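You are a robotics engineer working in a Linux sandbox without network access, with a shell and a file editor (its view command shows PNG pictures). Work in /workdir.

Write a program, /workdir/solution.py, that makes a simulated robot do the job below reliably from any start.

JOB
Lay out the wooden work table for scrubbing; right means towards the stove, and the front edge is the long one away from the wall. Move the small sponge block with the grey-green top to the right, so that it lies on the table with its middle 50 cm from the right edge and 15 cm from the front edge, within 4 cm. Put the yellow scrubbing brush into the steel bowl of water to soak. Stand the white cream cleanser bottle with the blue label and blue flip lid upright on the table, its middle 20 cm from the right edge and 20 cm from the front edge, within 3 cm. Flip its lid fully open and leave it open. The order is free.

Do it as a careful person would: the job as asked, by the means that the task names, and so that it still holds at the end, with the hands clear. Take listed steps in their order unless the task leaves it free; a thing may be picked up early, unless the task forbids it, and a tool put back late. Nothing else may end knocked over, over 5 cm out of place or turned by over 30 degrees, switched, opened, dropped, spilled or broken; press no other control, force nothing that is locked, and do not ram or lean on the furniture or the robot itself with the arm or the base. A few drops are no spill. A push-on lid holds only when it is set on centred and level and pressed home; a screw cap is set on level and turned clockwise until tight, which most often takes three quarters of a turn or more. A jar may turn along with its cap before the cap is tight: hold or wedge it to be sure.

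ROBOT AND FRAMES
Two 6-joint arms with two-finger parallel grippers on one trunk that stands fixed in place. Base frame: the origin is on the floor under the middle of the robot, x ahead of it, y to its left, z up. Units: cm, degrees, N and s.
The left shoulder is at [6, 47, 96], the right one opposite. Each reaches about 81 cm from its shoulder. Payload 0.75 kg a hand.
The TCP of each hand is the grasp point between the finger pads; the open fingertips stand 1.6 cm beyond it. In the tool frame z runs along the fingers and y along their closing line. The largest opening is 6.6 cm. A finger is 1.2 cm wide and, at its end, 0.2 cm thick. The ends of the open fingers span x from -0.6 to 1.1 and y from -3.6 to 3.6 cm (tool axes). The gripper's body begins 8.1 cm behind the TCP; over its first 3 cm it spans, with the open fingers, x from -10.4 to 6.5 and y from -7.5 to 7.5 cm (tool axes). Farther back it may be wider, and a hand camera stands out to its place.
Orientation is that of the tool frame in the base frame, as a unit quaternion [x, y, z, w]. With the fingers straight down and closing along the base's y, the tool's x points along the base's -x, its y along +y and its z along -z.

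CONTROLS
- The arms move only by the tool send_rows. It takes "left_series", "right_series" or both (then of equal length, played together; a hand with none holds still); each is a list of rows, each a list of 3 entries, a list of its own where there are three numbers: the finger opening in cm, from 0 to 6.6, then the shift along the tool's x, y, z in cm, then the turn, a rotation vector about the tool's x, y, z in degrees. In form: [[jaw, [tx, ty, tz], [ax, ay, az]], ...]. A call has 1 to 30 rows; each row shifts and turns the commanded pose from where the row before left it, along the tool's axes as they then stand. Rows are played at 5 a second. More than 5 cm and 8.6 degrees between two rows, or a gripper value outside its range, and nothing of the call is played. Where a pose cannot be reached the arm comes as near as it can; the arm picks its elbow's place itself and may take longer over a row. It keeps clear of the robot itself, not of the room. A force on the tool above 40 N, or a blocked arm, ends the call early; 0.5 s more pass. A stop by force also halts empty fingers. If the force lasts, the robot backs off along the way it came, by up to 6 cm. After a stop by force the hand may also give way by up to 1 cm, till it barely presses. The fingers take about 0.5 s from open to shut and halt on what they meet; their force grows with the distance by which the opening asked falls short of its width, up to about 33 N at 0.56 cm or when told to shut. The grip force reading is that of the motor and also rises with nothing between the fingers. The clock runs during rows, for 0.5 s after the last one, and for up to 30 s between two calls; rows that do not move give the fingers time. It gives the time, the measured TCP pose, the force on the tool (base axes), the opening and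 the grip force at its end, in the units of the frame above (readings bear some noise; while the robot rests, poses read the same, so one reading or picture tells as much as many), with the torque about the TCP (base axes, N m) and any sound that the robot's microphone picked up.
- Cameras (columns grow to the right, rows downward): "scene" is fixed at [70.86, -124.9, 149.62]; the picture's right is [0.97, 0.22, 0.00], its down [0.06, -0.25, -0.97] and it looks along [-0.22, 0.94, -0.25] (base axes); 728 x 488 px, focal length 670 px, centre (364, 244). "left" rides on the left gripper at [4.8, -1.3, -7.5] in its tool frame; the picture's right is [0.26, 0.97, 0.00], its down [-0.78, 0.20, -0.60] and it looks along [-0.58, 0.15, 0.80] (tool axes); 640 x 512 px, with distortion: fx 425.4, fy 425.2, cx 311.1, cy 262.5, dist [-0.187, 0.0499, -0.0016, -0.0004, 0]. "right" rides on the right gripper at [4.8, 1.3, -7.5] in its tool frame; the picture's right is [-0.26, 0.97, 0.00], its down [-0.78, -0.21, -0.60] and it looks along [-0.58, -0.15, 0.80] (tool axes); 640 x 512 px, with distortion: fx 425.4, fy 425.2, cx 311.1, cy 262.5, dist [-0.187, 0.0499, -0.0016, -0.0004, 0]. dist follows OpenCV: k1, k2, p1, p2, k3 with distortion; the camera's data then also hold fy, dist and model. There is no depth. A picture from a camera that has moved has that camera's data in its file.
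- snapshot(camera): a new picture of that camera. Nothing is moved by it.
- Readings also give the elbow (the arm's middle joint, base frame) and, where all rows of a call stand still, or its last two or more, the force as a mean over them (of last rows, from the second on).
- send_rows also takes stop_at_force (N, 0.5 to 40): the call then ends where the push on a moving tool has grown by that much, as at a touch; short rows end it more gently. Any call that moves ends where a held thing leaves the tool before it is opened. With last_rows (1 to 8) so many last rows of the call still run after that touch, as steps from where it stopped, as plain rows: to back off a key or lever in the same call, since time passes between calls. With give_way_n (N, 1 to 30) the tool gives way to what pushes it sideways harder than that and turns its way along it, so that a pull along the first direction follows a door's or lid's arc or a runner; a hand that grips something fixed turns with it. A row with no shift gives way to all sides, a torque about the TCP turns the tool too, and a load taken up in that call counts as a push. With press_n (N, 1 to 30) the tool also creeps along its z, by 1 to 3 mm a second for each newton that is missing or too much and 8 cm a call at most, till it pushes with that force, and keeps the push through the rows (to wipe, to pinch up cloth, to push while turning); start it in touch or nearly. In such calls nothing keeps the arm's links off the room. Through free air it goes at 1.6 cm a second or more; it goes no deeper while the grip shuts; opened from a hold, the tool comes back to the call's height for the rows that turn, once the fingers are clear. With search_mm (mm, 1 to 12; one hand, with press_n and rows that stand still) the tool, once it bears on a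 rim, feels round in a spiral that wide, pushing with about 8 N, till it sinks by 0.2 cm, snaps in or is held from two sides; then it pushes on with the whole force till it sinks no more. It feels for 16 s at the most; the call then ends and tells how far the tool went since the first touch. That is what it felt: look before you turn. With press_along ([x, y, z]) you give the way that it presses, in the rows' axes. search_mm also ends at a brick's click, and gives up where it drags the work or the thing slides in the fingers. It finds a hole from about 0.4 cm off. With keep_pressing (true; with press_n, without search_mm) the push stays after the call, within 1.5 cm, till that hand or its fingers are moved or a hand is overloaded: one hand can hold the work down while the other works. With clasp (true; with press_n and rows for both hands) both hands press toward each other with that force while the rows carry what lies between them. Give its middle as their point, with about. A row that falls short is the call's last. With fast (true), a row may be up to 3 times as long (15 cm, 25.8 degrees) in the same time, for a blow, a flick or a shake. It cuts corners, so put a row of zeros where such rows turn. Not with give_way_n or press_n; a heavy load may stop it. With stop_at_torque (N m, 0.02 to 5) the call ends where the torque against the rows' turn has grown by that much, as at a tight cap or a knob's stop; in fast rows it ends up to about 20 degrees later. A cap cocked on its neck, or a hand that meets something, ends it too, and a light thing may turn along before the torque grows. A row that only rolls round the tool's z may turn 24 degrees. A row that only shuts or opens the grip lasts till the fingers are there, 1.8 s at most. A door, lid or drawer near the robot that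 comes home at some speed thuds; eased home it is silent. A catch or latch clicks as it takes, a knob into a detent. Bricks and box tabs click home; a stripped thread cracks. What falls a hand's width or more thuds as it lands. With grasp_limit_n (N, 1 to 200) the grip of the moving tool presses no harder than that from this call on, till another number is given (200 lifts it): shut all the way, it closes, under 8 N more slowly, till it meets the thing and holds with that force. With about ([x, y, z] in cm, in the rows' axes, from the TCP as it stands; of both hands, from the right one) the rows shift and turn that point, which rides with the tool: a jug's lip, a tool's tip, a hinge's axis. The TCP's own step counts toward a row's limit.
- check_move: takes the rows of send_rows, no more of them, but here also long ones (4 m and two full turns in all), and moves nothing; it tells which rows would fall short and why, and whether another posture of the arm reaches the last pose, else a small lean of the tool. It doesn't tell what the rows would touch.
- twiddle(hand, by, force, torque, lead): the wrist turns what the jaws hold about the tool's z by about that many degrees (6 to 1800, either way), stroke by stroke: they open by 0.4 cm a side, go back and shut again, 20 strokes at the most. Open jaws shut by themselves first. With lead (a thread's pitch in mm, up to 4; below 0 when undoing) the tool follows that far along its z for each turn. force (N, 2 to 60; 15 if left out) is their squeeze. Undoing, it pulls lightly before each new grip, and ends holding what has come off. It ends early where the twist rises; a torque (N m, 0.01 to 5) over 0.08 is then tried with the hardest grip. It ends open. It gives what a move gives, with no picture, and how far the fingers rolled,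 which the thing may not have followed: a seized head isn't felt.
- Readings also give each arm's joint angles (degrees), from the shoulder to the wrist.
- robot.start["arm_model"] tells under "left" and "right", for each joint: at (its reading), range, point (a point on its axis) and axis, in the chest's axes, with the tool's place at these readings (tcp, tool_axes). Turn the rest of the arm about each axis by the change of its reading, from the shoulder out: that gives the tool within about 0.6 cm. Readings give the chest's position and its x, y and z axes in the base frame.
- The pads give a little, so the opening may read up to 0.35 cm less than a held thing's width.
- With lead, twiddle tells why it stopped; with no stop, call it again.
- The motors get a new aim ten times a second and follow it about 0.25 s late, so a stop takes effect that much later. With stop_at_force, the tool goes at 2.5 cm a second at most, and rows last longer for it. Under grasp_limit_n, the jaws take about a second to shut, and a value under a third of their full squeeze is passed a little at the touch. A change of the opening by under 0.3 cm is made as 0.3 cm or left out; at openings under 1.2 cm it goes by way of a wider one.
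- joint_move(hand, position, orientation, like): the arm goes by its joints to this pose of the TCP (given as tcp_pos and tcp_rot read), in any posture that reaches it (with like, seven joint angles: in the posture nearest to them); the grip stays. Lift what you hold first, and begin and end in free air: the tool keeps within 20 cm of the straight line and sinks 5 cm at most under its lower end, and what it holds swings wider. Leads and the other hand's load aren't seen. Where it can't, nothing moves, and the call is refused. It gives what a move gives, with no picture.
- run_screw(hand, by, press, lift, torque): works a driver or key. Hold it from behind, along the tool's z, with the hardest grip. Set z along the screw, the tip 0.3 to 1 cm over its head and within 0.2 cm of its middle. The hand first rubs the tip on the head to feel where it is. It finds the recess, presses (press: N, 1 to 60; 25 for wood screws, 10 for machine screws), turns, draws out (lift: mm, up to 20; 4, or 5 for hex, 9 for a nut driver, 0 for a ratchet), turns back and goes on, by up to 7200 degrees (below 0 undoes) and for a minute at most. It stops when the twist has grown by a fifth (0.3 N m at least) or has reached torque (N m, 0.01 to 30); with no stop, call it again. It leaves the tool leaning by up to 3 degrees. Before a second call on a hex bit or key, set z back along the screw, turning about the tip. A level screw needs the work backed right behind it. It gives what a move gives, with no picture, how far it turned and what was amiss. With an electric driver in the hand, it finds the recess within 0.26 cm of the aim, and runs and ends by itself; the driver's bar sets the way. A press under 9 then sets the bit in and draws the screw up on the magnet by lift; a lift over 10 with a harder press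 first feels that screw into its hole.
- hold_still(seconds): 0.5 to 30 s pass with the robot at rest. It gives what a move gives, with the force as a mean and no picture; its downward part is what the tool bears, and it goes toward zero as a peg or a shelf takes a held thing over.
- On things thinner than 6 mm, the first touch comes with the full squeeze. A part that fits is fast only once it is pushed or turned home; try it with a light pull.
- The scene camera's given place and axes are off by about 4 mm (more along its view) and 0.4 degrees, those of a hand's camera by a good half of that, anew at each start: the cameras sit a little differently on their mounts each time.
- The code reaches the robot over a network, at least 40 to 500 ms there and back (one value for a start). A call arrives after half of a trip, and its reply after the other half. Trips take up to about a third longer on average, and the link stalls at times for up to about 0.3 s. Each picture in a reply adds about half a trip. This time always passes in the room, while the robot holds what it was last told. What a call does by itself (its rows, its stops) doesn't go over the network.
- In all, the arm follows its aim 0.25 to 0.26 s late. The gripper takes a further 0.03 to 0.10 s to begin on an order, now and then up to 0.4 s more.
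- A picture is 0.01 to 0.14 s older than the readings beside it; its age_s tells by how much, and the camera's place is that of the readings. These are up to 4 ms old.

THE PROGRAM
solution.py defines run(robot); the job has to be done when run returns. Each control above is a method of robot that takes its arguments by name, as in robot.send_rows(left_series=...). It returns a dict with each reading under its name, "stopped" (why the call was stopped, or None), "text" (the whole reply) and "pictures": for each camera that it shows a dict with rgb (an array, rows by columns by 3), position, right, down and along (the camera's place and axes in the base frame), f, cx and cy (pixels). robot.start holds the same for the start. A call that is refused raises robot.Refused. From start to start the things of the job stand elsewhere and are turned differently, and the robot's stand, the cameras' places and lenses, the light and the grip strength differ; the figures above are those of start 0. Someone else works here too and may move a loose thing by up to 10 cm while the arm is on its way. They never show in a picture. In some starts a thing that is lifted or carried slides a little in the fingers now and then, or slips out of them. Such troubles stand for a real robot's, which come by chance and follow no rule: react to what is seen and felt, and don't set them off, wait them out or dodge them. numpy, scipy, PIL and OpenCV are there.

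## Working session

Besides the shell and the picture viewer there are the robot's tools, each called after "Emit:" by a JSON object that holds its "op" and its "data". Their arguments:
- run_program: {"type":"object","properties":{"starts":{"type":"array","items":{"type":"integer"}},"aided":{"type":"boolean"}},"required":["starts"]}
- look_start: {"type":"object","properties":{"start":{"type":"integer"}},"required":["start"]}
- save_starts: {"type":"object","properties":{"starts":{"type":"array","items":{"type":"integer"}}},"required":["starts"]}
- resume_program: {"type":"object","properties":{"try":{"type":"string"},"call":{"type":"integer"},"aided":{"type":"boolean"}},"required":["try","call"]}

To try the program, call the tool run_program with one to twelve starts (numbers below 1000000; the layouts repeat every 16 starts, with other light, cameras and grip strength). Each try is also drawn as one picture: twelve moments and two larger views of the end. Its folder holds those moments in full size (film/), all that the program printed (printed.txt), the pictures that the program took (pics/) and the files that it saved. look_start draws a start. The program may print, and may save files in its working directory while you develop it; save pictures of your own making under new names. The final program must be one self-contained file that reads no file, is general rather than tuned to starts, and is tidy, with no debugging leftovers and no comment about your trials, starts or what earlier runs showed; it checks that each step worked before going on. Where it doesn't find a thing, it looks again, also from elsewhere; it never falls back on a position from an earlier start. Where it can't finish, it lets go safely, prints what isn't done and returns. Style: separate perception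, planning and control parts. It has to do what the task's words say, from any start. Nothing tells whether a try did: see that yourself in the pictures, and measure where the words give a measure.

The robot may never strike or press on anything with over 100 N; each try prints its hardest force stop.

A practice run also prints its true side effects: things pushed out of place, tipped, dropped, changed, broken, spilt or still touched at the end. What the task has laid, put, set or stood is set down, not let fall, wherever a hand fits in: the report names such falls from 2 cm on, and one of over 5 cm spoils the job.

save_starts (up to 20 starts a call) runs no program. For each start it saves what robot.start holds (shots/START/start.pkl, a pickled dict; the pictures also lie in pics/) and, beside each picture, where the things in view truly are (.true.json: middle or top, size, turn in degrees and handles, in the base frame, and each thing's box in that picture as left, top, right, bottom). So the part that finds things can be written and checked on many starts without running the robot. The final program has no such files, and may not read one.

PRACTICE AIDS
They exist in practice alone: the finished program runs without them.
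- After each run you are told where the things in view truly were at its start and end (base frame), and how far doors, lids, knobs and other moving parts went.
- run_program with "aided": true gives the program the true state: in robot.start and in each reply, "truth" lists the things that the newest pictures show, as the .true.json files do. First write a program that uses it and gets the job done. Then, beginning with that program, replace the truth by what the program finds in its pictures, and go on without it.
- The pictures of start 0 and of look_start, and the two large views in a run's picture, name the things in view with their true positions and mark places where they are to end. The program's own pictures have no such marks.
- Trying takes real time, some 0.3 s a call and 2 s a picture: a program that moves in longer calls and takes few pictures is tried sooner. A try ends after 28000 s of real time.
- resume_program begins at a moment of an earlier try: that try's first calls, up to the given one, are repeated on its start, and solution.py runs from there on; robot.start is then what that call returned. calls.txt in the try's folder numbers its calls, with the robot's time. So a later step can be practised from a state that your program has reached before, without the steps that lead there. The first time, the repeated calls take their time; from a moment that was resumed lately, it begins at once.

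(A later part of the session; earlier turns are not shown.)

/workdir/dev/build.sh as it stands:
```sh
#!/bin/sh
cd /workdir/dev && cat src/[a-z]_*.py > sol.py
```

```bash
cd /workdir/dev; ./build.sh; cp sol.py ../solution.py; md5sum ../solution.py; wc ../solution.py; diff -r src old/src_027; ls /workdir/runs | tail -3
```

```text
362edf72fa85963f99a6b811585c8290  ../solution.py
 1400  8052 67551 ../solution.py
diff -r src/c_planning.py old/src_027/c_planning.py
110c110
< def grips_on(kind, pitches, leans=(0,)):
---
> def grips_on(kind, pitches, leans):
diff -r src/e_job.py old/src_027/e_job.py
12d11
< BRUSH_PITCHES, SPONGE_PITCHES = (90, 75, 60, 50, 42), (90, 75, 62)  # how steeply the fingers may point down
200c199
<         grips = grips_on(brush.kind, BRUSH_PITCHES)  # a leaning grip would cant it, and it would roll over in the bowl
---
>         grips = grips_on(brush.kind, (90, 75, 60, 50, 42), (0, -12, 12, -24, 24))
206c205
<             self.hand_brush_over(spots, room)
---
>             self.hand_brush_over(grips, spots, room)
226c225
<     def hand_brush_over(self, spots, room):
---
>     def hand_brush_over(self, grips, spots, room):
228d226
<         grips = grips_on(self.brush.kind, BRUSH_PITCHES, (0, -12, 12, -24, 24))
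390c388
<         grips = grips_on(SPONGE, SPONGE_PITCHES)
---
>         grips = grips_on(SPONGE, (90, 75, 62), (0,))
028_start1009
028_start1010
028_start1011
```

```bash
cd /workdir; sed -n 1,520p solution.py
```

```text
"""Lay out the work table for scrubbing: brush into the bowl, cleanser stood open, sponge moved.

The parts, in order: geometry and shapes, perception, planning, control, and the job itself.
Lengths are in cm and angles in degrees; a pose is a 4 x 4 matrix in the robot's base frame.
"""
import itertools
from contextlib import suppress
from dataclasses import dataclass
from functools import partial

import cv2
import numpy as np
from scipy.optimize import least_squares
from scipy.spatial import ConvexHull, cKDTree
from scipy.spatial.transform import Rotation

# ======================================================================================
# Geometry and shapes
# ======================================================================================

TABLE_HEIGHT = 90.0
FULL_OPENING = 6.6
UP = np.array([0.0, 0.0, 1.0])


def turn(x=0.0, y=0.0, z=0.0):
    """The rotation matrix of a rotation vector."""
    return cv2.Rodrigues(np.radians([x, y, z]))[0]


def rotation_vector(rotation):
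    return Rotation.from_matrix(rotation).as_rotvec(degrees=True)


def frame(position=(0, 0, 0), rotation=np.eye(3)):
    pose = np.eye(4)
    pose[:3, :3], pose[:3, 3] = rotation, position
    return pose


def apply(pose, points):
    return np.asarray(points, float) @ pose[:3, :3].T + pose[:3, 3]


def shifted(pose, shift):
    return frame(pose[:3, 3] + shift, pose[:3, :3])


def swivel(centre, angle):
    """A turn about the upright through a point."""
    return frame(centre, turn(z=angle)) @ frame(-np.asarray(centre))


def facing(heading, pitch, roll=0.0):
    """Tool axes for fingers that point along a heading, pitched down from level and rolled."""
    return turn(z=heading) @ turn(y=90 + pitch) @ turn(z=roll)


def heading_of(vector):
    return np.degrees(np.arctan2(vector[1], vector[0]))


def wrapped(angles):
    return (angles + 180) % 360 - 180


def tilt_of(pose):
    return np.degrees(np.arccos(np.clip(pose[2, 2], -1, 1)))


def apart(pose, other):
    """The level distance between two poses."""
    return np.linalg.norm((pose - other)[:2, 3])


def on_table(x, y, heading=0.0):
    return frame([x, y, TABLE_HEIGHT], turn(z=heading))


def between(start, end, share):
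    twist = rotation_vector(end[:3, :3] @ start[:3, :3].T)
    return frame(start[:3, 3] + share * (end - start)[:3, 3], turn(*(share * twist)) @ start[:3, :3])


def separation(start, end):
    """The distance and the angle between two poses."""
    return np.linalg.norm((end - start)[:3, 3]), np.linalg.norm(rotation_vector(end[:3, :3] @ start[:3, :3].T))


def line(start, end):
    """Poses along a straight line, about 1 cm apart, both ends included."""
    distance, angle = separation(start, end)
    return [between(start, end, share) for share in np.linspace(0, 1, int(max(distance, angle / 3)) + 2)]


def box(xs, ys, zs):
    return np.array(list(itertools.product(xs, ys, zs)), float)


def oval(z, rx, ry, power=2.0, count=32):
    """Points round a level superellipse."""
    angles = np.arange(count) * 2 * np.pi / count
    unit = np.c_[np.cos(angles), np.sin(angles)]
    return np.c_[np.sign(unit) * np.abs(unit) ** (2 / power) * [rx, ry], np.full(count, z)]


def loft(sections):
    """The convex parts between neighbouring cross-sections."""
    return [np.r_[a, b] for a, b in zip(sections, sections[1:])]


def skin(parts, spacing=1.0):
    """Points spread over the surfaces of convex parts."""
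    points = []
    for part in parts:
        for corners in part[ConvexHull(part).simplices]:
            count = int(np.ptp(corners, axis=0).max() / spacing * 1.5) + 1
            weights = [(i, j, count - i - j) for i in range(count + 1) for j in range(count + 1 - i)]
            points.append(np.array(weights) @ corners / count)
    points = np.concatenate(points)
    return points[np.unique(np.round(points / spacing), axis=0, return_index=True)[1]]


def finger_parts(opening):
    finger = np.r_[box((-0.5, 0.9), (0, 0.25), [1.6]), box((-0.9, 2.2), (0, 3.8), [-4.0, -6.5])]
    return [(finger + [0, opening / 2, 0]) * [1, sign, 1] for sign in (1, -1)]


GRIPPER_PARTS = [box((-3, 3.5), (-7.5, 7.5), (-11.1, -7.5)),  # the rail of the fingers
                 box((3, 6.5), (-3, 3), (-11, -7)),  # the hand camera
                 box((-12, -3), (-2.8, 2.8), (-15, -9)),  # the bracket opposite
                 box((-3, 3), (-3, 3), (-22, -11))]  # the wrist


@dataclass(eq=False)
class Kind:
    """A thing as it lies on the table, in a frame of its own that sits under its middle."""
    name: str
    layers: dict  # colour -> the convex parts that show it; the first colour is searched for
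    covers: tuple = ()  # parts of other colours that may stand in front of those
    spot: tuple = ()  # height and radius of the patch of that first colour
    headings: range = range(1)  # headings to begin a fit from
    solid: np.ndarray = None  # surface points, to keep clear of
    holds: tuple = ()  # frames in which fingers from above can close along y, the best first


def brush_kind(roll):
    """The brush on its bristles, to be taken by the handle; or rolled onto a side, to be taken by the block."""
    outline = [(-8.15, 1.5), (-7.4, 2.3), (3.5, 3.15), (5.0, 2.9), (7.7, 0.9), (8.15, 0.2)]
    arch = [(-6.4, 3.6, -90, 0.9, 1.2), (-6.2, 6.2, -70, 0.95, 1.3), (-4.6, 7.3, -10, 1.05, 1.4),
            (2.6, 7.3, 10, 1.05, 1.4), (4.3, 6.2, 60, 0.95, 1.3), (5.3, 3.6, 90, 0.9, 1.2)]
    back = np.concatenate([box([x], (-y, y), (2.4, 3.6)) for x, y in outline])
    bristles = np.concatenate([box([0.95 * x], (-0.9 * y, 0.9 * y), (0, 2.4)) for x, y in outline])
    handle = loft([apply(frame([x, 0, z], turn(y=lean + 90)), oval(0, thick, wide, count=12))
                   for x, z, lean, thick, wide in arch])
    solid = skin([np.r_[back, back * [1, 1, 0]]] + handle)
    if not roll:
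        return Kind("brush", {"yellow": [back] + handle}, spot=(4.5, 4.5), headings=range(0, 360, 20), solid=solid,
                    holds=tuple(frame([x, 0, 7]) for x in (-1, -3.6, 1.6)))
    side, rest = np.sign(roll), frame([0, 0, 2.6], turn(x=roll)) @ frame([0, 0, -4.2])
    return Kind("brush", {"yellow": [apply(rest, part) for part in [back] + handle]}, covers=(apply(rest, bristles),),
                spot=(2.5, 4.0), headings=range(0, 360, 20), solid=apply(rest, solid),
                holds=tuple(rest @ frame([x, 1.3 * side, 1.5], turn(x=-90 * side)) for x in (0, -2.5, 2.5)))


def sponge_kind():
    top, whole = (box((-4.55, 4.55), (-2.9, 2.9), (bottom, 2.7)) for bottom in (2.25, 0))
    return Kind("sponge", {"green": [top]}, spot=(2.6, 3.2), headings=range(0, 180, 15), solid=skin([whole]),
                holds=(frame([0, 0, 2.2]),))


RIM = oval(10, 10.9, 10.9, count=48)


def bowl_kind():
    heights = np.linspace(0, 10, 14)
    radii = np.interp(heights, [0, 1.5, 4, 8, 9.6, 10], [4.7, 6.5, 8.4, 10, 10.3, 11])
    shell = np.concatenate([oval(z, r, r, count=64) for z, r in zip(heights, radii)])
    return Kind("bowl", {"grey or yellow": [RIM]}, spot=(10, 10), solid=shell)


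# The bottle's x runs from the lid's thumb tab to its hinge.
HINGE = np.array([2.0, 0.0, 20.7])
COLLAR = np.r_[oval(19.1, 1.9, 1.9), oval(20.5, 1.9, 1.9)]
NECK = np.r_[oval(17.0, 2.2, 3.0), oval(19.2, 2.1, 2.1)]  # a little oversize
LID = [np.r_[oval(20.5, 1.9, 1.9), oval(21.4, 1.9, 1.9)], box((-2.35, -1.5), (-0.6, 0.6), (20.6, 20.9))]


def lid_parts(angle):
    return [(part - HINGE) @ turn(y=angle).T + HINGE for part in LID]


def bottle_kind(lid_angle):
    body = [np.r_[oval(0.1, 2.0, 3.7, 2.5), oval(0.7, 2.3, 4.0, 2.5), oval(14.8, 2.3, 4.0, 2.5),
                  oval(16.0, 2.15, 3.6, 2.4), oval(19.0, 1.7, 1.7)]]
    cap = [COLLAR] + lid_parts(lid_angle)
    return Kind("bottle", {"blue": cap, "not wood": body + cap}, spot=(20.5, 2.2), headings=range(0, 360, 30),
                solid=skin(body + cap))


SPONGE, BOWL = sponge_kind(), bowl_kind()


# ======================================================================================
# Perception
# ======================================================================================

SEARCH_AREA = ((15.0, 90.0), (-55.0, 75.0))  # the x and y that the hands can work in
MAP_STEP = 0.4


def grown(mask, pixels):
    return cv2.dilate(mask.astype(np.uint8), np.ones((2 * pixels + 1,) * 2, np.uint8)) > 0


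def shrunk(mask, pixels):
    return ~grown(~mask, pixels)


def border(mask):
    """The columns and rows of a mask's rim."""
    inner = cv2.erode(mask.astype(np.uint8), cv2.getStructuringElement(cv2.MORPH_CROSS, (3, 3))) > 0
    return np.argwhere(mask & ~inner)[:, ::-1]


class View:
    """One picture, straightened to a pinhole camera and sorted into colours.

    A hand's camera is turned by some degrees from where it is read, about the TCP. `skew` holds
    the part of that turn that has been measured, and `doubt` the size of what is left of it.
    """

    def __init__(self, picture, tint=None, tool=None, opening=FULL_OPENING):
        self.read_origin = np.array(picture["position"], float)
        self.read_axes = np.array([picture["right"], picture["down"], picture["along"]], float)
        self.pivot = self.read_origin if tool is None else tool[:3, 3]
        self.doubt = 0.4 if tool is None else 3.5
        self.set_skew(np.eye(3))
        self._straighten(picture)
        self.masks = {}
        if tool is not None:
            self.hide([apply(tool, part) for part in finger_parts(opening)])
        self._sort_colours(tint)

    def _straighten(self, picture):
        rgb = np.asarray(picture["rgb"])
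        height, width = rgb.shape[:2]
        pad = 50 if "dist" in picture else 0
        self.focal, self.centre = picture["f"], np.array([picture["cx"], picture["cy"]]) + pad
        lens = np.array([[self.focal, 0, picture["cx"]], [0, picture.get("fy", self.focal), picture["cy"]], [0, 0, 1]])
        pinhole = np.array([[self.focal, 0, self.centre[0]], [0, self.focal, self.centre[1]], [0, 0, 1]])
        cols, rows = cv2.initUndistortRectifyMap(lens, np.array(picture.get("dist", np.zeros(5)), float), None,
                                                 pinhole, (width + 2 * pad, height + 2 * pad), cv2.CV_32FC1)
        self.rgb = cv2.remap(rgb, cols, rows, cv2.INTER_LINEAR, borderMode=cv2.BORDER_REPLICATE)
        self.hidden = (cols < 1) | (rows < 1) | (cols > width - 2) | (rows > height - 2)

    def _sort_colours(self, tint):
        """Colours are judged against the table's own tint, which takes out the cast of light and camera."""
        logs = np.log(cv2.GaussianBlur(self.rgb.astype(np.float32), (0, 0), 0.9) + 3)
        red, blue, light = logs[..., 0] - logs[..., 1], logs[..., 2] - logs[..., 1], logs[..., 1]
        self.levels = self.on_level(np.dstack(np.meshgrid(*map(np.arange, red.shape[::-1]))), TABLE_HEIGHT)
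        woody = (self.rgb.max(2) > 80) & (np.abs(red - 0.27) < 0.19) & (np.abs(blue + 0.45) < 0.2)
        woody &= in_search_area(self.levels) & ~self.hidden
        self.tint = np.array([0.26, -0.42, 4.85]) if tint is None else tint
        if woody.sum() > 20000:
            self.tint = np.median(np.c_[red[woody], blue[woody], light[woody]], axis=0)
        red, cool, light = red - self.tint[0], blue - self.tint[1], light - self.tint[2]
        green, lit = -(red + 0.72 * cool), logs.max(2) > np.log(45)
        warmth = np.exp(red + light) - 0.5 * np.exp(cool + light)  # the floor is wood too, but duller
        table = warmth > 0.76 * (np.percentile(warmth[woody], 80) if woody.any() else 0.5)
        yellow = (green > 0.17) & (cool < -0.08) & lit
        colours = {"yellow": yellow,
                   "green": (green > 0.05) & (cool > 0.15) & (cool < 0.45) & lit,
                   "blue": (cool > np.where(lit, 0.62, 0.78)) & (logs.max(2) > np.log(30)),
                   "grey or yellow": (cool > 0.17) & (cool < 0.55) | (green > 0.17),
                   "not wood": (cool > 0.18) | (green > 0.17),
                   "table": table & (np.abs(cool) < 0.2) & (np.abs(green) < 0.12)}
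        self.masks = {name: grown(shrunk(grown(mask, 1), 2), 1) & ~self.hidden for name, mask in colours.items()}

    def hide(self, parts, colour=None):
        """Leave out what lies behind these parts, or behind anything of a colour."""
        self.hidden = self.hidden | grown(self.draw(parts) | self.masks.get(colour, False), 11)
        self.masks = {name: mask & ~self.hidden for name, mask in self.masks.items()}

    def set_skew(self, skew):
        self.skew = skew
        self.axes = self.read_axes @ skew.T
        self.origin = self.pivot + skew @ (self.read_origin - self.pivot)

    def project(self, points):
        local = (points - self.origin) @ self.axes.T
        return self.centre + self.focal * local[..., :2] / np.maximum(local[..., 2:], 0.5)

    def rays(self, pixels):
        slopes = (np.asarray(pixels, float) - self.centre) / self.focal
        return np.concatenate([slopes, np.ones_like(slopes[..., :1])], axis=-1) @ self.axes

    def on_level(self, pixels, height):
        rays = self.rays(pixels)
        return self.origin + rays * ((height - self.origin[2]) / np.minimum(rays[..., 2:], -1e-3))

    def pixels_per_cm(self, point):
        return self.focal / max((point - self.origin) @ self.axes[2], 4.0)

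    def draw(self, parts):
        canvas = np.zeros(self.hidden.shape, np.uint8)
        for part in parts:
            corners = (8 * self.project(part)).clip(-4e4, 4e4).astype(np.int32)
            cv2.fillConvexPoly(canvas, cv2.convexHull(corners), 1, shift=3)
        return canvas > 0

    def edges(self, colour):
        """The rim of a colour, but for where it only runs into something that hides it."""
        points = border(self.masks[colour])
        return points[~grown(self.hidden, 2)[points[:, 1], points[:, 0]]].astype(float)

    def sample(self, colour, points):
        """At each point in space: 1 where the colour shows, 0 where it doesn't, and whether it is in sight."""
        cols, rows = np.moveaxis(self.project(points).astype(np.float32), -1, 0)
        shows, sight = (cv2.remap(mask.astype(np.float32), cols, rows, cv2.INTER_LINEAR)
                        for mask in (self.masks[colour], ~self.hidden))
        ahead = (points - self.origin) @ self.axes[2] > 1
        return shows * ahead, sight * ahead

    def _streaks(self):
        """For each streak of the table's grain, the normal of the plane through it and the camera."""
        wood = shrunk(self.masks["table"], 7) & in_search_area(self.levels)
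        shade = cv2.GaussianBlur(self.rgb[..., 1].astype(np.float32), (0, 0), 1.2)
        across, down = cv2.Sobel(shade, -1, 1, 0), cv2.Sobel(shade, -1, 0, 1)
        rows, cols = 6 * np.argwhere(wood[::6, ::6]).T
        a, b, c = (cv2.GaussianBlur(product * wood, (0, 0), 5)[rows, cols]
                   for product in (across * across, across * down, down * down))
        clear = np.hypot(2 * b, a - c) > 0.8 * (a + c) + 1e-6
        pixels, angles = np.c_[cols, rows][clear], 0.5 * np.arctan2(2 * b, a - c)[clear]
        normals = np.cross(self.rays(pixels), self.rays(pixels + np.c_[-np.sin(angles), np.cos(angles)]))
        return normals / np.linalg.norm(normals, axis=1, keepdims=True)

    def grain(self):
        """The level direction that the table's grain runs in."""
        normals = self._streaks()
        directions = np.array([turn(z=heading)[:, 0] for heading in np.arange(45, 135, 0.1)])
        return directions[(softened(np.degrees(normals @ directions.T) / 1.5) ** 2).sum(0).argmin()]

    def align_with_grain(self, grain, stiff_axis):
        """Measure the skew from the table's grain, whose true direction is known.

        The grain says nothing of turns about itself; there it helps that the arm errs little about
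        the axis of its shoulder and elbow.
        """
        normals = self._streaks()
        if len(normals) < 500:
            return

        def misfit(skew):
            slant = np.degrees(normals @ turn(*skew).T @ grain)
            return np.r_[softened(slant / 1.5) * np.sqrt(60 / len(slant)), skew / 3.5, skew @ stiff_axis / 0.8]

        self.set_skew(turn(*least_squares(misfit, np.zeros(3)).x))
        self.doubt = 1.2


def in_search_area(points):
    (x0, x1), (y0, y1) = SEARCH_AREA
    return (points[..., 0] > x0) & (points[..., 0] < x1) & (points[..., 1] > y0) & (points[..., 1] < y1)


def softened(errors):
    """Residuals whose squares sum to a Cauchy loss, so that outliers count for little."""
    return np.sign(errors) * np.sqrt(np.log1p(errors ** 2))


def beyond_outline(view, parts, pixels):
    """How far each pixel lies outside the outline that convex parts have together (inside: below 0)."""
    distances = []
    for part in parts:
        corners = view.project(part)
        corners = corners[cv2.convexHull(corners.astype(np.float32), returnPoints=False)[:, 0]]
        sides = np.roll(corners, -1, axis=0) - corners
        normals = sides[:, ::-1] * [1, -1] / (np.linalg.norm(sides, axis=1, keepdims=True) + 1e-9)
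        distances.append((pixels @ normals.T - (corners * normals).sum(1)).max(1))
    return np.min(distances, axis=0) + 0.5


@dataclass
class Sighting:
    pose: np.ndarray
    score: float  # 0 to 1: how well the shape, at this pose, explains the picture
    skew: np.ndarray  # the view's skew, as refined by the fit


RESTING = (8.0, 8.0, 0.5, 0.3, 0.3, 60.0)  # how far a thing may be from a guess: x, y, z, and turns about them
NEAR = (1.5, 1.5, 0.5, 0.3, 0.3, 4.0)
CLOSE = (0.7, 0.7, 0.3, 0.3, 0.3, 2.0)


def match(view, kind, pose):
    """How well a thing's coloured parts at a pose fill their colours and meet those colours' rims."""
    scores = []
    hidden = view.hidden | view.draw([apply(pose, part) for part in kind.covers])
    for colour, parts in kind.layers.items():
        parts = [apply(pose, part) for part in parts]
        whole = view.draw(parts)
        visible, rim, edges = whole & ~hidden, border(whole), view.edges(colour)
        rim = rim[~grown(hidden, 2)[rim[:, 1], rim[:, 0]]]
        if len(rim) < 25 or len(edges) == 0:
            continue
        scale = view.pixels_per_cm(parts[0].mean(0))
        met = cKDTree(edges).query(rim)[0] < 1.5 + 0.2 * scale
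        in_sight = min(1.0, 3 * len(rim) / cv2.arcLength(cv2.convexHull(
            view.project(np.concatenate(parts)).astype(np.float32)), True))
        scores.append(view.masks[colour][visible].mean() * met.mean() * in_sight)
    return float(np.mean(scores)) if scores else 0.0


def fit(view, kind, guess, freedom=RESTING, reach=3.0):
    """Shift and turn a thing, and within its doubt the view, till its outline lies on the colours' rims."""
    skew, layers, covers = view.skew, kind.layers, kind.covers
    middle = np.concatenate([part for parts in layers.values() for part in parts]).mean(0)
    anchor = apply(guess, middle)
    scale = view.pixels_per_cm(anchor)
    spreads = np.r_[freedom, [view.doubt] * 3]
    edges = {colour: view.edges(colour) for colour in layers}

    def pose_at(state):
        view.set_skew(turn(*state[6:]) @ skew)
        return frame(anchor + state[:3], turn(*state[3:6]) @ guess[:3, :3]) @ frame(-middle)

    def distances(state, parts, pixels):
        pose = pose_at(state)
        return beyond_outline(view, [apply(pose, part) for part in parts], pixels)

    state = np.zeros(9)
    for gate in (reach, reach / 2, 0.8, 0.45):
        near = {colour: pixels[np.abs(distances(state, layers[colour], pixels)) < gate * scale + 2]
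                for colour, pixels in edges.items() if len(pixels)}
        if covers:
            near = {colour: pixels[distances(state, covers, pixels) > 0] for colour, pixels in near.items()}
        near = {colour: pixels[::len(pixels) // 150 + 1] for colour, pixels in near.items() if len(pixels) > 15}
        if not near:
            break

        def misfit(state):
            spread = gate * scale / 5 + 0.5
            errors = [distances(state, layers[colour], pixels) / spread for colour, pixels in near.items()]
            return np.concatenate([softened(error) * np.sqrt(60 / len(error)) for error in errors] + [state / spreads])

        state = least_squares(misfit, state, x_scale=np.minimum(spreads, [1] * 3 + [5] * 6), max_nfev=15).x
    pose = pose_at(state)
    sighting = Sighting(pose, match(view, kind, pose), view.skew)
    view.set_skew(skew)
    return sighting


def map_grid(xs, ys, height):
    return np.dstack(np.meshgrid(np.arange(*xs, MAP_STEP), np.arange(*ys, MAP_STEP), height, indexing="ij"))


def patches(view, colour, height, radius, count=4):
    """The places, at a height over the table, where a round patch of a colour stands out most."""
    grid = map_grid(*SEARCH_AREA, TABLE_HEIGHT + height)
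    shows, sight = view.sample(colour, grid)

    def share(size):
        disc = cv2.getStructuringElement(cv2.MORPH_ELLIPSE, (2 * int(size / MAP_STEP) + 1,) * 2).astype(np.float32)
        return cv2.filter2D(shows, -1, disc) / np.maximum(cv2.filter2D(sight, -1, disc), 0.5 * disc.sum())

    strength = cv2.GaussianBlur(share(radius) - 0.8 * share(1.6 * radius), (0, 0), 2)
    found = []
    while len(found) < count and strength.max() > 0.08:
        found.append(grid[np.unravel_index(strength.argmax(), strength.shape)])
        strength[np.linalg.norm(grid - found[-1], axis=2) < 1.5 * radius + 2] = 0
    return found


def detect(view, kind):
    """The best sighting of a thing anywhere on the table; its score is 0 if there is no sign of it."""
    def best_of_fits(guesses):
        sightings = [fit(view, kind, guess) for guess in guesses]
        return max((sighting for sighting in sightings if in_search_area(sighting.pose[:3, 3])),
                   key=lambda sighting: sighting.score, default=Sighting(np.eye(4), 0.0, view.skew))

    colour, parts = next(iter(kind.layers.items()))
    guesses = []
    for spot in patches(view, colour, *kind.spot):
        poses = [on_table(*spot[:2], heading) for heading in kind.headings]
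        filled = [view.masks[colour][view.draw([apply(pose, part) for part in parts])].sum() for pose in poses]
        guesses += [poses[i] for i in np.argsort(filled)[::-1][:2]]
    best = best_of_fits(guesses)
    if best.score > 0 and len(kind.headings) > 1:
        turned = best_of_fits(best.pose @ frame(rotation=turn(z=angle)) for angle in (60, 120, 180))
        best = max(best, turned, key=lambda sighting: sighting.score)
    return best


def find_near(view, kind, pose):
    """The best sighting of a thing at about the place where it is thought to be."""
    shifts = [np.zeros(3), *oval(0, 3, 3, count=6) @ turn(z=heading_of(view.axes[0])).T]
    return max((fit(view, kind, shifted(pose, shift), NEAR) for shift in shifts),
               key=lambda sighting: sighting.score - apart(sighting.pose, pose) / 40)


def find_corner(view, heading):
    """The table's front right corner, with x towards the wall and y along the front edge; or None."""
    level = on_table(0, 0, heading)
    grid = apply(level, map_grid((5, 60), (-75, 0), 0.0))
    shows, sight = view.sample("table", grid)
    lengths = []
    for axis in (0, 1):
        inside, outside = ([np.roll(layer, steps, axis) for layer in (shows, sight)] for steps in (-2, 2))
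        step = (inside[0] - outside[0]) * (inside[1] * outside[1] > 0.99)
        step = cv2.GaussianBlur(step, (0, 0), 1.2)
        lengths.append(MAP_STEP * np.flip(np.cumsum(np.flip(step, 1 - axis), 1 - axis), 1 - axis))
    best = np.unravel_index((lengths[0] + lengths[1]).argmax(), shows.shape)
    return on_table(*grid[best][:2], heading) if min(lengths[0][best], lengths[1][best]) > 3 else None


def brush_in(view, bowl):
    """Whether the brush shows inside the bowl's rim, and nowhere just outside of it."""
    inside, around = (view.draw([apply(bowl, oval(10, radius, radius))]) for radius in (11.5, 16))
    within, beyond = ((view.masks["yellow"] & area).sum() / inside.sum() for area in (inside, around & ~inside))
```

Emit:
{"op": "run_program", "data": {"starts": [1012,1013,1014,1015,1016,1017,1018,1019,1020,1021,1022,1023], "aided": false}}

```text
start 1012: the program ran to its end; ended at 312 s after 161 calls; force stops 0; side effects: none; picture: runs/029_start1012/film.png
truly, at the start (base frame, cm): white scrub sponge middle [46.0, 43.5, 91.4]; scrubbing brush middle [39.9, -13.5, 94.2], turned 41.0 degrees; steel mixing bowl middle [66.5, 24.4, 95.0], turned 63.0 degrees; cream cleanser middle [51.9, -6.7, 100.3], turned -90.0 degrees; cream cleanser flip lid middle [51.9, -6.7, 111.0], turned to -0.0 degrees (shut 0.0, open 150.0)
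truly, at the end (base frame, cm): white scrub sponge middle [43.8, 7.2, 91.4]; work table top [66.0, 18.5, 90.0], turned -90.0 degrees; scrubbing brush middle [66.6, 24.3, 97.6], turned -14.0 degrees; steel mixing bowl middle [66.5, 24.4, 95.0], turned 63.0 degrees; cream cleanser middle [48.4, -22.7, 100.3], turned -66.0 degrees; cream cleanser flip lid middle [52.0, -21.1, 111.4], turned to 150.0 degrees (shut 0.0, open 150.0)
truly, parts that move: cream cleanser flip lid turns from 0 (shut) to 150 (open) degrees: -0 at the start, -0 to 150 on the way, 150 at the end; right table drawer slides from 0 (shut) to 360 (open) mm: 0 at the start, 0 to 0 on the way, 0 at the end; cooktop spray trigger turns from 0 (shut) to 24 (open) degrees: -0 at the start, -0 to -0 on the way, -0 at the end
The table is laid out.

start 1013: the program ran to its end; ended at 365 s after 161 calls; force stops 0; side effects: none; picture: runs/029_start1013/film.png
truly, at the start (base frame, cm): white scrub sponge middle [41.0, 48.5, 91.4]; scrubbing brush middle [47.1, -23.8, 94.2], turned 141.0 degrees; steel mixing bowl middle [53.1, 23.5, 95.0], turned 43.0 degrees; cream cleanser middle [49.7, -1.6, 100.3], turned -90.0 degrees; cream cleanser flip lid middle [49.7, -1.6, 111.0], turned to -0.0 degrees (shut 0.0, open 150.0)
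truly, at the end (base frame, cm): white scrub sponge middle [39.6, 12.3, 91.4]; scrubbing brush middle [52.9, 23.8, 97.6], turned -46.0 degrees; steel mixing bowl middle [53.1, 23.6, 95.0], turned 44.0 degrees; cream cleanser middle [43.0, -18.1, 100.3], turned -53.0 degrees; cream cleanser flip lid middle [46.2, -15.7, 111.4], turned to 150.0 degrees (shut 0.0, open 150.0)
truly, parts that move: cream cleanser flip lid turns from 0 (shut) to 150 (open) degrees: -0 at the start, -0 to 150 on the way, 150 at the end; cooktop spray trigger turns from 0 (shut) to 24 (open) degrees: -0 at the start, -0 to -0 on the way, -0 at the end; kitchen cleaner spray bottle trigger turns from 0 (shut) to 20 (open) degrees: -0 at the start, -0 to -0 on the way, -0 at the end
The table is laid out.

start 1014: the program ran to its end; ended at 442 s after 180 calls; force stops 0; side effects: none; picture: runs/029_start1014/film.png
truly, at the start (base frame, cm): white scrub sponge middle [46.0, 48.5, 91.4]; scrubbing brush middle [33.4, -10.9, 94.2], turned -79.0 degrees; steel mixing bowl middle [70.0, 20.9, 95.0], turned -65.0 degrees; cream cleanser middle [51.8, 2.0, 100.3], turned -90.0 degrees; cream cleanser flip lid middle [51.8, 2.0, 111.0], turned to -0.0 degrees (shut 0.0, open 150.0)
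truly, at the end (base frame, cm): white scrub sponge middle [42.7, 11.1, 91.4]; scrubbing brush middle [70.0, 20.7, 97.6], turned -21.0 degrees; steel mixing bowl middle [70.1, 20.8, 95.0], turned -65.0 degrees; cream cleanser middle [48.6, -17.1, 100.3], turned -59.0 degrees; cream cleanser flip lid middle [52.0, -15.1, 111.4], turned to 150.0 degrees (shut 0.0, open 150.0)
truly, parts that move: cream cleanser flip lid turns from 0 (shut) to 150 (open) degrees: -0 at the start, -0 to 150 on the way, 150 at the end; right table drawer slides from 0 (shut) to 360 (open) mm: 0 at the start, 0 to 0 on the way, 0 at the end; kitchen cleaner spray bottle trigger turns from 0 (shut) to 20 (open) degrees: -0 at the start, -0 to -0 on the way, -0 at the end; cooktop spray trigger turns from 0 (shut) to 24 (open) degrees: -0 at the start, -0 to -0 on the way, -0 at the end
sponge: the sponge is not where it was
The table is laid out.

start 1015: the program ran to its end; ended at 371 s after 173 calls; force stops 0; side effects: none; picture: runs/029_start1015/film.png
truly, at the start (base frame, cm): white scrub sponge middle [41.0, 48.5, 91.4]; scrubbing brush middle [38.7, -21.9, 94.2], turned -155.0 degrees; steel mixing bowl middle [57.4, 30.5, 95.0], turned -78.0 degrees; cream cleanser middle [51.5, -0.9, 100.3], turned -90.0 degrees; cream cleanser flip lid middle [51.5, -0.9, 111.0], turned to -0.0 degrees (shut 0.0, open 150.0)
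truly, at the end (base frame, cm): white scrub sponge middle [38.9, 12.2, 91.4]; scrubbing brush middle [57.7, 30.5, 97.6], turned 0.0 degrees; steel mixing bowl middle [57.4, 30.5, 95.0], turned -78.0 degrees; cream cleanser middle [44.1, -16.4, 100.3], turned -46.0 degrees; cream cleanser flip lid middle [47.0, -13.7, 111.4], turned to 150.0 degrees (shut 0.0, open 150.0)
truly, parts that move: cream cleanser flip lid turns from 0 (shut) to 150 (open) degrees: -0 at the start, -0 to 150 on the way, 150 at the end; cooktop spray trigger turns from 0 (shut) to 24 (open) degrees: -0 at the start, -0 to -0 on the way, -0 at the end; right table drawer slides from 0 (shut) to 360 (open) mm: 0 at the start, 0 to 0 on the way, 0 at the end; kitchen cleaner spray bottle trigger turns from 0 (shut) to 20 (open) degrees: -0 at the start, -0 to -0 on the way, -0 at the end
The table is laid out.

start 1016: the program ran to its end; ended at 333 s after 150 calls; force stops 0; side effects: none; picture: runs/029_start1016/film.png
truly, at the start (base frame, cm): white scrub sponge middle [41.0, 48.5, 91.4]; scrubbing brush middle [37.2, -15.1, 94.2], turned -116.0 degrees; steel mixing bowl middle [56.6, 19.8, 95.0], turned 67.0 degrees; cream cleanser middle [48.6, -0.2, 100.3], turned -90.0 degrees; cream cleanser flip lid middle [48.6, -0.2, 111.0], turned to -0.0 degrees (shut 0.0, open 150.0)
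truly, at the end (base frame, cm): white scrub sponge middle [39.4, 13.1, 91.4]; scrubbing brush middle [56.6, 19.9, 97.7], turned -21.0 degrees; steel mixing bowl middle [56.6, 19.8, 95.0], turned 67.0 degrees; cream cleanser middle [43.8, -18.0, 100.3], turned -55.0 degrees; cream cleanser flip lid middle [47.0, -15.8, 111.4], turned to 150.0 degrees (shut 0.0, open 150.0)
truly, parts that move: cream cleanser flip lid turns from 0 (shut) to 150 (open) degrees: -0 at the start, -0 to 150 on the way, 150 at the end; right table drawer slides from 0 (shut) to 360 (open) mm: 0 at the start, 0 to 0 on the way, 0 at the end; cooktop spray trigger turns from 0 (shut) to 24 (open) degrees: -0 at the start, -0 to -0 on the way, -0 at the end
The table is laid out.

start 1017: the program ran to its end; ended at 483 s after 214 calls; force stops 0; side effects: none; picture: runs/029_start1017/film.png
truly, at the start (base frame, cm): white scrub sponge middle [41.0, 48.5, 91.4]; work table top [61.0, 23.5, 90.0], turned -90.0 degrees; scrubbing brush middle [31.1, -24.3, 94.2], turned 5.0 degrees; steel mixing bowl middle [62.2, 27.7, 95.0], turned 3.0 degrees; cream cleanser middle [46.8, -1.4, 100.3], turned -90.0 degrees; cream cleanser flip lid middle [46.8, -1.4, 111.0], turned to -0.0 degrees (shut 0.0, open 150.0); left table drawer middle [48.2, 50.5, 76.7], slid to 0.0 (shut 0.0, open 36.0)
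truly, at the end (base frame, cm): white scrub sponge middle [40.6, 12.6, 91.4]; work table top [61.0, 23.5, 90.0], turned -90.0 degrees; scrubbing brush middle [62.2, 27.8, 97.6], turned -22.0 degrees; steel mixing bowl middle [62.2, 27.7, 95.0], turned 3.0 degrees; cream cleanser middle [43.4, -15.9, 100.3], turned -58.0 degrees; left table drawer middle [48.2, 50.5, 76.7], slid to 0.0 (shut 0.0, open 36.0)
truly, parts that move: cream cleanser flip lid turns from 0 (shut) to 150 (open) degrees: -0 at the start, -0 to 150 on the way, 150 at the end; left table drawer slides from 0 (shut) to 360 (open) mm: 0 at the start, 0 to 0 on the way, 0 at the end; cooktop spray trigger turns from 0 (shut) to 24 (open) degrees: -0 at the start, -0 to -0 on the way, -0 at the end; right table drawer slides from 0 (shut) to 360 (open) mm: 0 at the start, 0 to 0 on the way, 0 at the end
brush: the brush has moved
bottle: there is no clear way
bottle: the arm is held up
The table is laid out.

start 1018: the program ran to its end; ended at 346 s after 154 calls; force stops 0; side effects: none; picture: runs/029_start1018/film.png
truly, at the start (base frame, cm): white scrub sponge middle [46.0, 43.5, 91.4]; scrubbing brush middle [34.6, -14.1, 94.2], turned -120.0 degrees; steel mixing bowl middle [68.4, 19.0, 95.0], turned -111.0 degrees; cream cleanser middle [56.0, -3.9, 100.3], turned -90.0 degrees; cream cleanser flip lid middle [56.0, -3.9, 111.0], turned to -0.0 degrees (shut 0.0, open 150.0)
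truly, at the end (base frame, cm): white scrub sponge middle [42.6, 7.6, 91.4]; scrubbing brush middle [68.3, 19.0, 97.7], turned -34.0 degrees; steel mixing bowl middle [68.4, 19.0, 95.0], turned -111.0 degrees; cream cleanser middle [49.2, -23.5, 100.3], turned -54.0 degrees; cream cleanser flip lid middle [52.4, -21.2, 111.4], turned to 150.0 degrees (shut 0.0, open 150.0)
truly, parts that move: cream cleanser flip lid turns from 0 (shut) to 150 (open) degrees: -0 at the start, -0 to 150 on the way, 150 at the end; right table drawer slides from 0 (shut) to 360 (open) mm: 0 at the start, 0 to 0 on the way, 0 at the end; kitchen cleaner spray bottle trigger turns from 0 (shut) to 20 (open) degrees: -0 at the start, -0 to -0 on the way, -0 at the end; cooktop spray trigger turns from 0 (shut) to 24 (open) degrees: -0 at the start, -0 to -0 on the way, -0 at the end
The table is laid out.

start 1019: the program ran to its end; ended at 296 s after 138 calls; force stops 0; side effects: none; picture: runs/029_start1019/film.png
truly, at the start (base frame, cm): white scrub sponge middle [41.0, 48.5, 91.4]; work table top [61.0, 23.5, 90.0], turned -90.0 degrees; scrubbing brush middle [33.6, -3.6, 94.2], turned -169.0 degrees; steel mixing bowl middle [52.0, 19.4, 95.0], turned -69.0 degrees; cream cleanser middle [49.1, -0.2, 100.3], turned -90.0 degrees; cream cleanser flip lid middle [49.1, -0.2, 111.0], turned to -0.0 degrees (shut 0.0, open 150.0)
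truly, at the end (base frame, cm): white scrub sponge middle [38.6, 10.7, 91.4]; work table top [61.0, 23.5, 90.0], turned -90.0 degrees; scrubbing brush middle [51.2, 20.4, 97.6], turned 123.0 degrees; steel mixing bowl middle [51.5, 20.1, 95.0], turned -69.0 degrees; cream cleanser middle [44.5, -18.5, 100.3], turned -56.0 degrees; cream cleanser flip lid middle [47.8, -16.3, 111.4], turned to 150.0 degrees (shut 0.0, open 150.0)
truly, parts that move: cream cleanser flip lid turns from 0 (shut) to 150 (open) degrees: -0 at the start, -0 to 150 on the way, 150 at the end; cooktop spray trigger turns from 0 (shut) to 24 (open) degrees: -0 at the start, -0 to -0 on the way, -0 at the end; right table drawer slides from 0 (shut) to 360 (open) mm: 0 at the start, 0 to 0 on the way, 0 at the end; kitchen cleaner spray bottle trigger turns from 0 (shut) to 20 (open) degrees: -0 at the start, -0 to -0 on the way, -0 at the end
The table is laid out.

start 1020: the program ran to its end; ended at 437 s after 174 calls; force stops 0; side effects: none; picture: runs/029_start1020/film.png
truly, at the start (base frame, cm): white scrub sponge middle [46.0, 43.5, 91.4]; scrubbing brush middle [53.7, -16.3, 94.2], turned 179.0 degrees; steel mixing bowl middle [61.3, 15.6, 95.0], turned 107.0 degrees; cream cleanser middle [55.8, -5.3, 100.3], turned -90.0 degrees; cream cleanser flip lid middle [55.8, -5.3, 111.0], turned to -0.0 degrees (shut 0.0, open 150.0)
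truly, at the end (base frame, cm): white scrub sponge middle [44.2, 7.0, 91.4]; scrubbing brush middle [61.2, 15.9, 97.6], turned -20.0 degrees; steel mixing bowl middle [61.3, 15.6, 95.0], turned 107.0 degrees; cream cleanser middle [48.5, -22.6, 100.3], turned -55.0 degrees; cream cleanser flip lid middle [51.7, -20.4, 111.4], turned to 150.0 degrees (shut 0.0, open 150.0)
truly, parts that move: cream cleanser flip lid turns from 0 (shut) to 150 (open) degrees: -0 at the start, -0 to 150 on the way, 150 at the end; cooktop spray trigger turns from 0 (shut) to 24 (open) degrees: -0 at the start, -0 to -0 on the way, -0 at the end; right table drawer slides from 0 (shut) to 360 (open) mm: 0 at the start, 0 to 0 on the way, 0 at the end; left table drawer slides from 0 (shut) to 360 (open) mm: 0 at the start, 0 to 0 on the way, 0 at the end
brush: the brush has moved
The table is laid out.

start 1021: the program ran to its end; ended at 375 s after 192 calls; force stops 1, the hardest at 40 N; side effects: none; picture: runs/029_start1021/film.png
truly, at the start (base frame, cm): white scrub sponge middle [41.0, 48.5, 91.4]; scrubbing brush middle [38.7, -14.8, 94.2], turned 36.0 degrees; steel mixing bowl middle [64.8, 23.1, 95.0], turned 128.0 degrees; cream cleanser middle [53.6, -0.1, 100.3], turned -90.0 degrees; cream cleanser flip lid middle [53.6, -0.1, 111.0], turned to -0.0 degrees (shut 0.0, open 150.0)
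truly, at the end (base frame, cm): white scrub sponge middle [38.8, 13.7, 91.4]; scrubbing brush middle [64.9, 22.9, 97.7], turned -22.0 degrees; steel mixing bowl middle [64.9, 23.0, 95.0], turned 128.0 degrees; cream cleanser middle [45.3, -18.2, 100.3], turned -54.0 degrees; cream cleanser flip lid middle [48.5, -15.8, 111.4], turned to 150.0 degrees (shut 0.0, open 150.0)
truly, parts that move: cream cleanser flip lid turns from 0 (shut) to 150 (open) degrees: -0 at the start, -0 to 150 on the way, 150 at the end; cooktop spray trigger turns from 0 (shut) to 24 (open) degrees: -0 at the start, -0 to -0 on the way, -0 at the end; right table drawer slides from 0 (shut) to 360 (open) mm: 0 at the start, 0 to 0 on the way, 0 at the end; kitchen cleaner spray bottle trigger turns from 0 (shut) to 20 (open) degrees: -0 at the start, -0 to -0 on the way, -0 at the end
bottle: the arm is held up
The table is laid out.

start 1022: the program ran to its end; ended at 393 s after 147 calls; force stops 0; side effects: none; picture: runs/029_start1022/film.png
truly, at the start (base frame, cm): white scrub sponge middle [41.0, 48.5, 91.4]; work table top [61.0, 23.5, 90.0], turned -90.0 degrees; scrubbing brush middle [35.5, -2.7, 94.2], turned -27.0 degrees; steel mixing bowl middle [53.2, 21.6, 95.0], turned 149.0 degrees; cream cleanser middle [53.9, -0.9, 100.3], turned -90.0 degrees; cream cleanser flip lid middle [53.9, -0.9, 111.0], turned to -0.0 degrees (shut 0.0, open 150.0)
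truly, at the end (base frame, cm): white scrub sponge middle [39.9, 13.2, 91.4]; work table top [61.0, 23.5, 90.0], turned -90.0 degrees; scrubbing brush middle [53.0, 21.8, 97.6], turned -23.0 degrees; steel mixing bowl middle [53.2, 21.6, 95.0], turned 149.0 degrees; cream cleanser middle [44.0, -18.3, 100.3], turned -42.0 degrees; cream cleanser flip lid middle [46.7, -15.4, 111.4], turned to 150.0 degrees (shut 0.0, open 150.0)
truly, parts that move: cream cleanser flip lid turns from 0 (shut) to 150 (open) degrees: -0 at the start, -0 to 150 on the way, 150 at the end; cooktop spray trigger turns from 0 (shut) to 24 (open) degrees: -0 at the start, -0 to -0 on the way, -0 at the end; right table drawer slides from 0 (shut) to 360 (open) mm: 0 at the start, 0 to 0 on the way, 0 at the end
brush: the brush is not where it was
The table is laid out.

start 1023: the program ran to its end; ended at 313 s after 166 calls; force stops 0; side effects: none; picture: runs/029_start1023/film.png
truly, at the start (base frame, cm): white scrub sponge middle [41.0, 43.5, 91.4]; work table top [61.0, 18.5, 90.0], turned -90.0 degrees; scrubbing brush middle [49.6, -19.5, 94.2], turned 59.0 degrees; steel mixing bowl middle [66.0, 21.0, 95.0], turned 77.0 degrees; cream cleanser middle [51.7, -3.2, 100.3], turned -90.0 degrees; cream cleanser flip lid middle [51.7, -3.2, 111.0], turned to -0.0 degrees (shut 0.0, open 150.0); scouring pad middle [67.0, 48.5, 90.5]
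truly, at the end (base frame, cm): white scrub sponge middle [39.1, 7.1, 91.4]; work table top [61.0, 18.5, 90.0], turned -90.0 degrees; scrubbing brush middle [66.1, 20.7, 97.6], turned -21.0 degrees; steel mixing bowl middle [66.2, 20.9, 95.0], turned 77.0 degrees; cream cleanser middle [43.7, -23.9, 100.3], turned -48.0 degrees; cream cleanser flip lid middle [46.7, -21.2, 111.4], turned to 150.0 degrees (shut 0.0, open 150.0)
truly, parts that move: cream cleanser flip lid turns from 0 (shut) to 150 (open) degrees: -0 at the start, -0 to 150 on the way, 150 at the end; cooktop spray trigger turns from 0 (shut) to 24 (open) degrees: -0 at the start, -0 to -0 on the way, -0 at the end; right table drawer slides from 0 (shut) to 360 (open) mm: 0 at the start, 0 to 0 on the way, 0 at the end; kitchen cleaner spray bottle trigger turns from 0 (shut) to 20 (open) degrees: -0 at the start, -0 to -0 on the way, -0 at the end; left table drawer slides from 0 (shut) to 360 (open) mm: 0 at the start, 0 to 0 on the way, 0 at the end
The table is laid out.
```

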